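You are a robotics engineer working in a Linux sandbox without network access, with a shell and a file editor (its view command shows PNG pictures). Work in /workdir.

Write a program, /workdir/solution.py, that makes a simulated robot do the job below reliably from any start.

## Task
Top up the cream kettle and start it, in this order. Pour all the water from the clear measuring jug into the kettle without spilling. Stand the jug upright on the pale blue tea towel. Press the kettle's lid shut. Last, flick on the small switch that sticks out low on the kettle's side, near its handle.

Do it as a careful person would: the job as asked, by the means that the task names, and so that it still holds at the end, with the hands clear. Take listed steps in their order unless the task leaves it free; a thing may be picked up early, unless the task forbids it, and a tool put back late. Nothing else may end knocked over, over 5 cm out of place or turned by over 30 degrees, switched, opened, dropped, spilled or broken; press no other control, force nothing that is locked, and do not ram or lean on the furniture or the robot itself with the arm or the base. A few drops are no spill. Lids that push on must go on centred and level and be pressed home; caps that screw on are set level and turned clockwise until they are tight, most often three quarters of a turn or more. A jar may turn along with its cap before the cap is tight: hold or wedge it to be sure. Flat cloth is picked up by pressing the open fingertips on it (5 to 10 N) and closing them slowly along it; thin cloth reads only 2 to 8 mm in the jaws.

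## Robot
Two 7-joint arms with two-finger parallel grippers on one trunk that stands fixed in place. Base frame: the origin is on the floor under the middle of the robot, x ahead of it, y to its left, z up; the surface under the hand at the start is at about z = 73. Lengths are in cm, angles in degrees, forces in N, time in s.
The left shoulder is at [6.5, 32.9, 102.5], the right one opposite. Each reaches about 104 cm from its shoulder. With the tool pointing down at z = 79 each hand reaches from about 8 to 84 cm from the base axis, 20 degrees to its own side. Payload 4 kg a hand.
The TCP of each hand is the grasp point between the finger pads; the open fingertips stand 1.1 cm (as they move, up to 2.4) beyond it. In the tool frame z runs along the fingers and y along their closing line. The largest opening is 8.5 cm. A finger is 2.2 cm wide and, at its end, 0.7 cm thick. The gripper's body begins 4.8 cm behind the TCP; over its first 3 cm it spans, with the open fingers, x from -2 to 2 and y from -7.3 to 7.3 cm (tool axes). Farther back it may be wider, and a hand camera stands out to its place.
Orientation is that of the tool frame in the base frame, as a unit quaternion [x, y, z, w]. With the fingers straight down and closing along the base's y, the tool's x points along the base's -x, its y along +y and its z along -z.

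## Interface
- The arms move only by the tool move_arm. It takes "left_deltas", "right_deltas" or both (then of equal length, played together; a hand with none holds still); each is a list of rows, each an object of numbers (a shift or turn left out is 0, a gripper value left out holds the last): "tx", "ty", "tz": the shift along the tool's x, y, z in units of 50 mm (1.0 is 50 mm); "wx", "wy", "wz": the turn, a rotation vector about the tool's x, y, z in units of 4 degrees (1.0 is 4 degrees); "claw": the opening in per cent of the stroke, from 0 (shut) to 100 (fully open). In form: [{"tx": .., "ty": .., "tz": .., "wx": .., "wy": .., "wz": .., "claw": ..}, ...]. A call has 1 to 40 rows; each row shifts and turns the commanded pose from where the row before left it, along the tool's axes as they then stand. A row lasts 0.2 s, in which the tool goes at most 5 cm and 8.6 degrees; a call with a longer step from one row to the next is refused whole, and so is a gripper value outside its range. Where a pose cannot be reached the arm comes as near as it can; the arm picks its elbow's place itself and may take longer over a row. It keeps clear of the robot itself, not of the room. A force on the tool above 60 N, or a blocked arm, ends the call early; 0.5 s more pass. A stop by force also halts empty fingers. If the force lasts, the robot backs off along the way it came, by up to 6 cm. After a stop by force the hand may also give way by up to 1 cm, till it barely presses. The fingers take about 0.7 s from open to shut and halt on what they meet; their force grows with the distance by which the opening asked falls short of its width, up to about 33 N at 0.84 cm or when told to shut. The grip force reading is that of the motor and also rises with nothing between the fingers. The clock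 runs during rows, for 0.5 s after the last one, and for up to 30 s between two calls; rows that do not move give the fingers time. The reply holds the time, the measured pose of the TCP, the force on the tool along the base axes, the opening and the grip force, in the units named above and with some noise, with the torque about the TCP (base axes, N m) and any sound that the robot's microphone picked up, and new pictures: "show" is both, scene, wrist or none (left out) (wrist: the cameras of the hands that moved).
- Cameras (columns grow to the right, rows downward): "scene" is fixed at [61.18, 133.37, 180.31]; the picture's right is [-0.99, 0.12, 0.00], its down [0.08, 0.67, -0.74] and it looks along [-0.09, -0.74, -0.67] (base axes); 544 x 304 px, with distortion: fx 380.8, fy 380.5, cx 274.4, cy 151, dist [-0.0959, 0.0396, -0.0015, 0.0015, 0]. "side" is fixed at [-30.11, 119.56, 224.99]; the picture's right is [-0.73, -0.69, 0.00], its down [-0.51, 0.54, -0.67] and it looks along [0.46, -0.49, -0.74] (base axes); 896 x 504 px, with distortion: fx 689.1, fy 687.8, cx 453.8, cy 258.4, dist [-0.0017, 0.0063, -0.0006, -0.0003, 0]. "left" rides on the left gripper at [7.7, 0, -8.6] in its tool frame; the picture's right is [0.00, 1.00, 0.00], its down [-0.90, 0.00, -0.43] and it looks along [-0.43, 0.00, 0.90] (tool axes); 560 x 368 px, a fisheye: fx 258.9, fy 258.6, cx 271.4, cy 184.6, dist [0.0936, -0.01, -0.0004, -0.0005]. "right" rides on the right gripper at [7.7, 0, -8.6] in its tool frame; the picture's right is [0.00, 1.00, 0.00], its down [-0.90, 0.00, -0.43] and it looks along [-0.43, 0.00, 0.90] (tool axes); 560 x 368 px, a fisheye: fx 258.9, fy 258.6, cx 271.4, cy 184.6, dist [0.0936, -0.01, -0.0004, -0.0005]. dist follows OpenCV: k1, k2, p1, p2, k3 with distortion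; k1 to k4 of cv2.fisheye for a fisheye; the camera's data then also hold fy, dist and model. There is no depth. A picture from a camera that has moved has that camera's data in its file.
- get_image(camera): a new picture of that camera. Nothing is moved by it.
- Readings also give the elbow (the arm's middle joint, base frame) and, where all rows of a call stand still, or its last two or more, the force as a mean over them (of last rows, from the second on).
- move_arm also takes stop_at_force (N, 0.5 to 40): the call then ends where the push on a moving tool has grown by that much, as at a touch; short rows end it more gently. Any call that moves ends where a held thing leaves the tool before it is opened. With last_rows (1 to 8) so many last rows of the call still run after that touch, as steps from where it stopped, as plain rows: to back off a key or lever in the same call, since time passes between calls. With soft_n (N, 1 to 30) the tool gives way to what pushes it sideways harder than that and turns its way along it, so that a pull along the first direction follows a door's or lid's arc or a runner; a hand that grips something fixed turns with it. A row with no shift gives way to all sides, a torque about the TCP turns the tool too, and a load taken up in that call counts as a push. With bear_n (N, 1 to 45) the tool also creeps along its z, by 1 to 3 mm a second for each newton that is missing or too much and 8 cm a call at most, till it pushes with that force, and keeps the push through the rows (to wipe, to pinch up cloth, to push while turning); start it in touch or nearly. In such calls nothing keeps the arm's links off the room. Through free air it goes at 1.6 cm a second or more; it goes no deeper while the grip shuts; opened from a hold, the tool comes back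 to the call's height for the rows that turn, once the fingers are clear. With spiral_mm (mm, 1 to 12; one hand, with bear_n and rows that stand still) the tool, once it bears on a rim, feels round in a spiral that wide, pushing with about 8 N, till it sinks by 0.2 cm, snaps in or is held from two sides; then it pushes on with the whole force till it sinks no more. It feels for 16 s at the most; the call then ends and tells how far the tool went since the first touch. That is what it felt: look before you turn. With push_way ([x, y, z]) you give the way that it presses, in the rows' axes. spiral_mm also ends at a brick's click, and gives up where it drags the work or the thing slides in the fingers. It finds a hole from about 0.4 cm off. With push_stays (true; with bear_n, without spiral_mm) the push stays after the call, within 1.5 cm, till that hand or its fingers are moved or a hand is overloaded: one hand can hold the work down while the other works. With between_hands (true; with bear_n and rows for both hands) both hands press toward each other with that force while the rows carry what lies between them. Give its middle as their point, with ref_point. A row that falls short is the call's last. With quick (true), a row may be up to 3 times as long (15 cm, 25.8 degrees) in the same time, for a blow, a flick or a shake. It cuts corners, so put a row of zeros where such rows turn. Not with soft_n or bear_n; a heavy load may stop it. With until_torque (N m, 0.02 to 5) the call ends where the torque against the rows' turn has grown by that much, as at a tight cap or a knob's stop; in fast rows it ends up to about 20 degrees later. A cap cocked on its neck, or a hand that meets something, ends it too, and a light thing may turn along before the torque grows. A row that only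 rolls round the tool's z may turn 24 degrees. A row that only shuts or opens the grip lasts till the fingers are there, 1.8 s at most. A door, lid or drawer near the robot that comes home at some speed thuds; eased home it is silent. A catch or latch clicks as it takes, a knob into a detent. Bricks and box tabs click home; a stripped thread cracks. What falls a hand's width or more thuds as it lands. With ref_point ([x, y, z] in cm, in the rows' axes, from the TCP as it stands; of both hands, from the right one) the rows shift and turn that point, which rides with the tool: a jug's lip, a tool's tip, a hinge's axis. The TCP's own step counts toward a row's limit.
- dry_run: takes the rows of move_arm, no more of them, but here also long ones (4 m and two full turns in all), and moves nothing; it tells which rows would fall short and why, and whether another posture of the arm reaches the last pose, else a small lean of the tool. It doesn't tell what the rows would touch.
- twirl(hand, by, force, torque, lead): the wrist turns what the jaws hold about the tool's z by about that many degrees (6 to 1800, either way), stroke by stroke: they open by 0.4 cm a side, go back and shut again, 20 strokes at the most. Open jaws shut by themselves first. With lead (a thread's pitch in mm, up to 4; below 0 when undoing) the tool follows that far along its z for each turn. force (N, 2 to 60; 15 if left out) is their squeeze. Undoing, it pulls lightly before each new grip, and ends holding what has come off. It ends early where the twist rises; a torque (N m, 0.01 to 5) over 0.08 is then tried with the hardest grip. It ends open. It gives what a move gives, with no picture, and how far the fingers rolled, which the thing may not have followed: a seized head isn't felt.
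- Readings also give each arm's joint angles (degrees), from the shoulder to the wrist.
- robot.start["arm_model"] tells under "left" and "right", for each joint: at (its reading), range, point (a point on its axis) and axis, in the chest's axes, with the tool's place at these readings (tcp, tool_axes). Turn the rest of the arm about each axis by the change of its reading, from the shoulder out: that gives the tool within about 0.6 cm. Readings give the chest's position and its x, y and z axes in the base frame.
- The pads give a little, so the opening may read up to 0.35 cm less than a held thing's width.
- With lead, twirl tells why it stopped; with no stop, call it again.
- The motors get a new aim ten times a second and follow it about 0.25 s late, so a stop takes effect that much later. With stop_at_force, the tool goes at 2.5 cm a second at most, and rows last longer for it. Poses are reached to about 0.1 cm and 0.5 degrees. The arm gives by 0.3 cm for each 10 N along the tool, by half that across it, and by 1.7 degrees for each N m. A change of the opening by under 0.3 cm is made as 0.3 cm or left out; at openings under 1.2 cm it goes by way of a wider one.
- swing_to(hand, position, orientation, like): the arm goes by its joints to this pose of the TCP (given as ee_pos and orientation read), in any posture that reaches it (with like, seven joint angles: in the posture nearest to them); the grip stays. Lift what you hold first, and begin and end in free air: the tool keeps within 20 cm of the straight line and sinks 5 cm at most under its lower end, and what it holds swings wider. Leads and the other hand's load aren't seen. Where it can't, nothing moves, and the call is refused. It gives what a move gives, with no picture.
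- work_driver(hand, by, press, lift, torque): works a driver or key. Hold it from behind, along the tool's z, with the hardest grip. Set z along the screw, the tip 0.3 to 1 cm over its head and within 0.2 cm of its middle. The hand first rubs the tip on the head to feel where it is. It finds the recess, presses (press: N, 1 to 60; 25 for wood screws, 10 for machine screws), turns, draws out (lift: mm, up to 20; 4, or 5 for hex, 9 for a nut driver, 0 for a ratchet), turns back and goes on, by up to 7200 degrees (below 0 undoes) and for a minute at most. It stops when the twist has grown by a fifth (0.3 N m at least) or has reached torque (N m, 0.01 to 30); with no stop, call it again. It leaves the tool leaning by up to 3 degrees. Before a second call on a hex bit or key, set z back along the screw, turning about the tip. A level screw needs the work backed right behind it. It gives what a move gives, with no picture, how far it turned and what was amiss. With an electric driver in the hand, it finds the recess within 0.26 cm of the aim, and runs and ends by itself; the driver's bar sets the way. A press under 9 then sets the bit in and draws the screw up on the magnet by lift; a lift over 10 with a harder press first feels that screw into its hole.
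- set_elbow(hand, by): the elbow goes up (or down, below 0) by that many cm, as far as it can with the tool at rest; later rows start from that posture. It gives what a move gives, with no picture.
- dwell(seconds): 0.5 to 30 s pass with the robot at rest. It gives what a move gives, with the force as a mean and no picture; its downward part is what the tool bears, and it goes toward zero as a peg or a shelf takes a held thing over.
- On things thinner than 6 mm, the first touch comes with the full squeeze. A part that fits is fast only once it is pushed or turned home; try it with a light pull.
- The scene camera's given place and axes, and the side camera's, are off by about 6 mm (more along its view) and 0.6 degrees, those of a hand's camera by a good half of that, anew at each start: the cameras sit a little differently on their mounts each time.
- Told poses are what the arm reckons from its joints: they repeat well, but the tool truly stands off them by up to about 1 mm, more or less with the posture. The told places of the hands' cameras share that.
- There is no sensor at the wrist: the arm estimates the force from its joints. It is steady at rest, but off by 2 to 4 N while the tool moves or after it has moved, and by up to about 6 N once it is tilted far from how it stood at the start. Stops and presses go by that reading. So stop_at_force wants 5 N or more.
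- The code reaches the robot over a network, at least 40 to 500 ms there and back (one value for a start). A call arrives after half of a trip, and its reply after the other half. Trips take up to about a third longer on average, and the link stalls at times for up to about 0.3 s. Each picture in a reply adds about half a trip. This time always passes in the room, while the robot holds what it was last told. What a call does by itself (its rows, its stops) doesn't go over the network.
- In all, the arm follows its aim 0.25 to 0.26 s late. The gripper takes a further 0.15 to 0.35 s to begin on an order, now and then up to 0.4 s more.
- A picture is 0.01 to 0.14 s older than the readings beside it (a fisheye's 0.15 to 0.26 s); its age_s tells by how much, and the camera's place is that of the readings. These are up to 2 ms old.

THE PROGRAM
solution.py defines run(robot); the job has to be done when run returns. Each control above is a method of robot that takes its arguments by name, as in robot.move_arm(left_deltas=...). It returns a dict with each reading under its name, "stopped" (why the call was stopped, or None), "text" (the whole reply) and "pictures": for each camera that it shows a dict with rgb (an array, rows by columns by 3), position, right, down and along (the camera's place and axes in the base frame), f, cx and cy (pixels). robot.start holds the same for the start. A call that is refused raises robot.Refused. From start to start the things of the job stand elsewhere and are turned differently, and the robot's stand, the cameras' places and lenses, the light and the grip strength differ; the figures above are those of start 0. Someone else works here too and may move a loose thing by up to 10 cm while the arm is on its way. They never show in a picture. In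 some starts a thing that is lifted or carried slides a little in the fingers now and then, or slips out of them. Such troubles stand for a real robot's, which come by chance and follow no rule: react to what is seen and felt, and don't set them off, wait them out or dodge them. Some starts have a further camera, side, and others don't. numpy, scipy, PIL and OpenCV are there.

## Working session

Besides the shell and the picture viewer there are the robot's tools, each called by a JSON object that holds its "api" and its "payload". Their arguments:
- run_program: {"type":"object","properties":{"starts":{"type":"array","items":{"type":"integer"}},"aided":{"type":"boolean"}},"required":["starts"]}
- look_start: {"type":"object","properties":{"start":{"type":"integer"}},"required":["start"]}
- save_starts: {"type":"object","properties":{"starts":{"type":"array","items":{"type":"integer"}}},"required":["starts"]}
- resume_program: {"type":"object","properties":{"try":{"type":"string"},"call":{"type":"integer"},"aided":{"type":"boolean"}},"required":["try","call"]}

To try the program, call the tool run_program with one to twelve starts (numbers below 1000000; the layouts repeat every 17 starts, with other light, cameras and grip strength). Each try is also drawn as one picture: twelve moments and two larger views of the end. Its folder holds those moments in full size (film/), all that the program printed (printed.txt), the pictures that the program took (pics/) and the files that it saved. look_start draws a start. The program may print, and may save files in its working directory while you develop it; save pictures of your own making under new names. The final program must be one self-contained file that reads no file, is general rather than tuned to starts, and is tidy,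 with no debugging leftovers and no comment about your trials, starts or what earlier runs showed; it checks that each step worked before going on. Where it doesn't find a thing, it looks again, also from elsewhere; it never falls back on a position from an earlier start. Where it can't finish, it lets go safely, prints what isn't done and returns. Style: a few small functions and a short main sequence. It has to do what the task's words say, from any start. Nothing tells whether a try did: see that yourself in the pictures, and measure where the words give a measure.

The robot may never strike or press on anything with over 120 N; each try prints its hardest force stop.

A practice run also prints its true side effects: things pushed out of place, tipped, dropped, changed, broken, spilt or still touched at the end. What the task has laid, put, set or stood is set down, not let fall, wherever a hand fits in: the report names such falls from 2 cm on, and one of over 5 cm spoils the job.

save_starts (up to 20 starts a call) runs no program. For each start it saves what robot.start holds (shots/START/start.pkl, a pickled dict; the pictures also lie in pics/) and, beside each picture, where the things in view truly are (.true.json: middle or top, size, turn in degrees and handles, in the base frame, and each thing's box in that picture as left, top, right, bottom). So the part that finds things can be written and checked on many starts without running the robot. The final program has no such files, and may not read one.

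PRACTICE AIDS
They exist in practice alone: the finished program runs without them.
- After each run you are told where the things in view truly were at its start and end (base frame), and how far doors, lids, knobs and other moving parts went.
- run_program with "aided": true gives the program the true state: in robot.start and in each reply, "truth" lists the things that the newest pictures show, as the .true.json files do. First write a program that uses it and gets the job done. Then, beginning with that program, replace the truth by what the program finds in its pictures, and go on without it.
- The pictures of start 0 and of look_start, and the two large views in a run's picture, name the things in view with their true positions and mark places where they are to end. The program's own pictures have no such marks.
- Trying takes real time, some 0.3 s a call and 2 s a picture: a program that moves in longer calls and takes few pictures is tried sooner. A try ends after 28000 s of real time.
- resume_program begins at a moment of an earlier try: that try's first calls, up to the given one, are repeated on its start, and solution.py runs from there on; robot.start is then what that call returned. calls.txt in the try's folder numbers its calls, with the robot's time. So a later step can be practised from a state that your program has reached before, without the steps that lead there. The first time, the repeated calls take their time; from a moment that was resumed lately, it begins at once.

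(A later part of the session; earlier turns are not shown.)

View /workdir/dev/final_check.png

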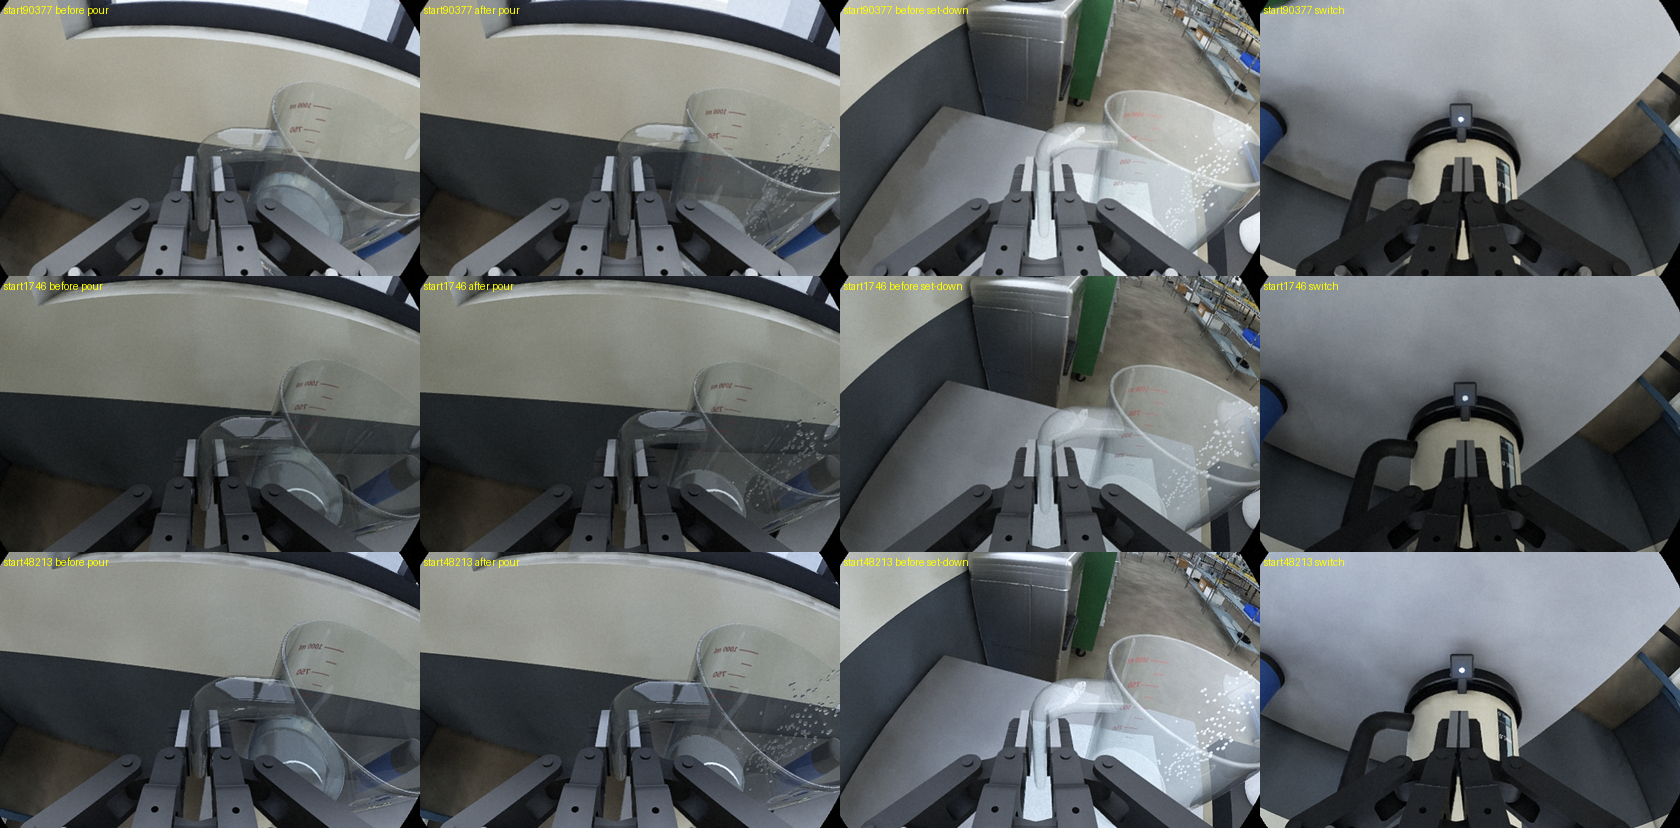

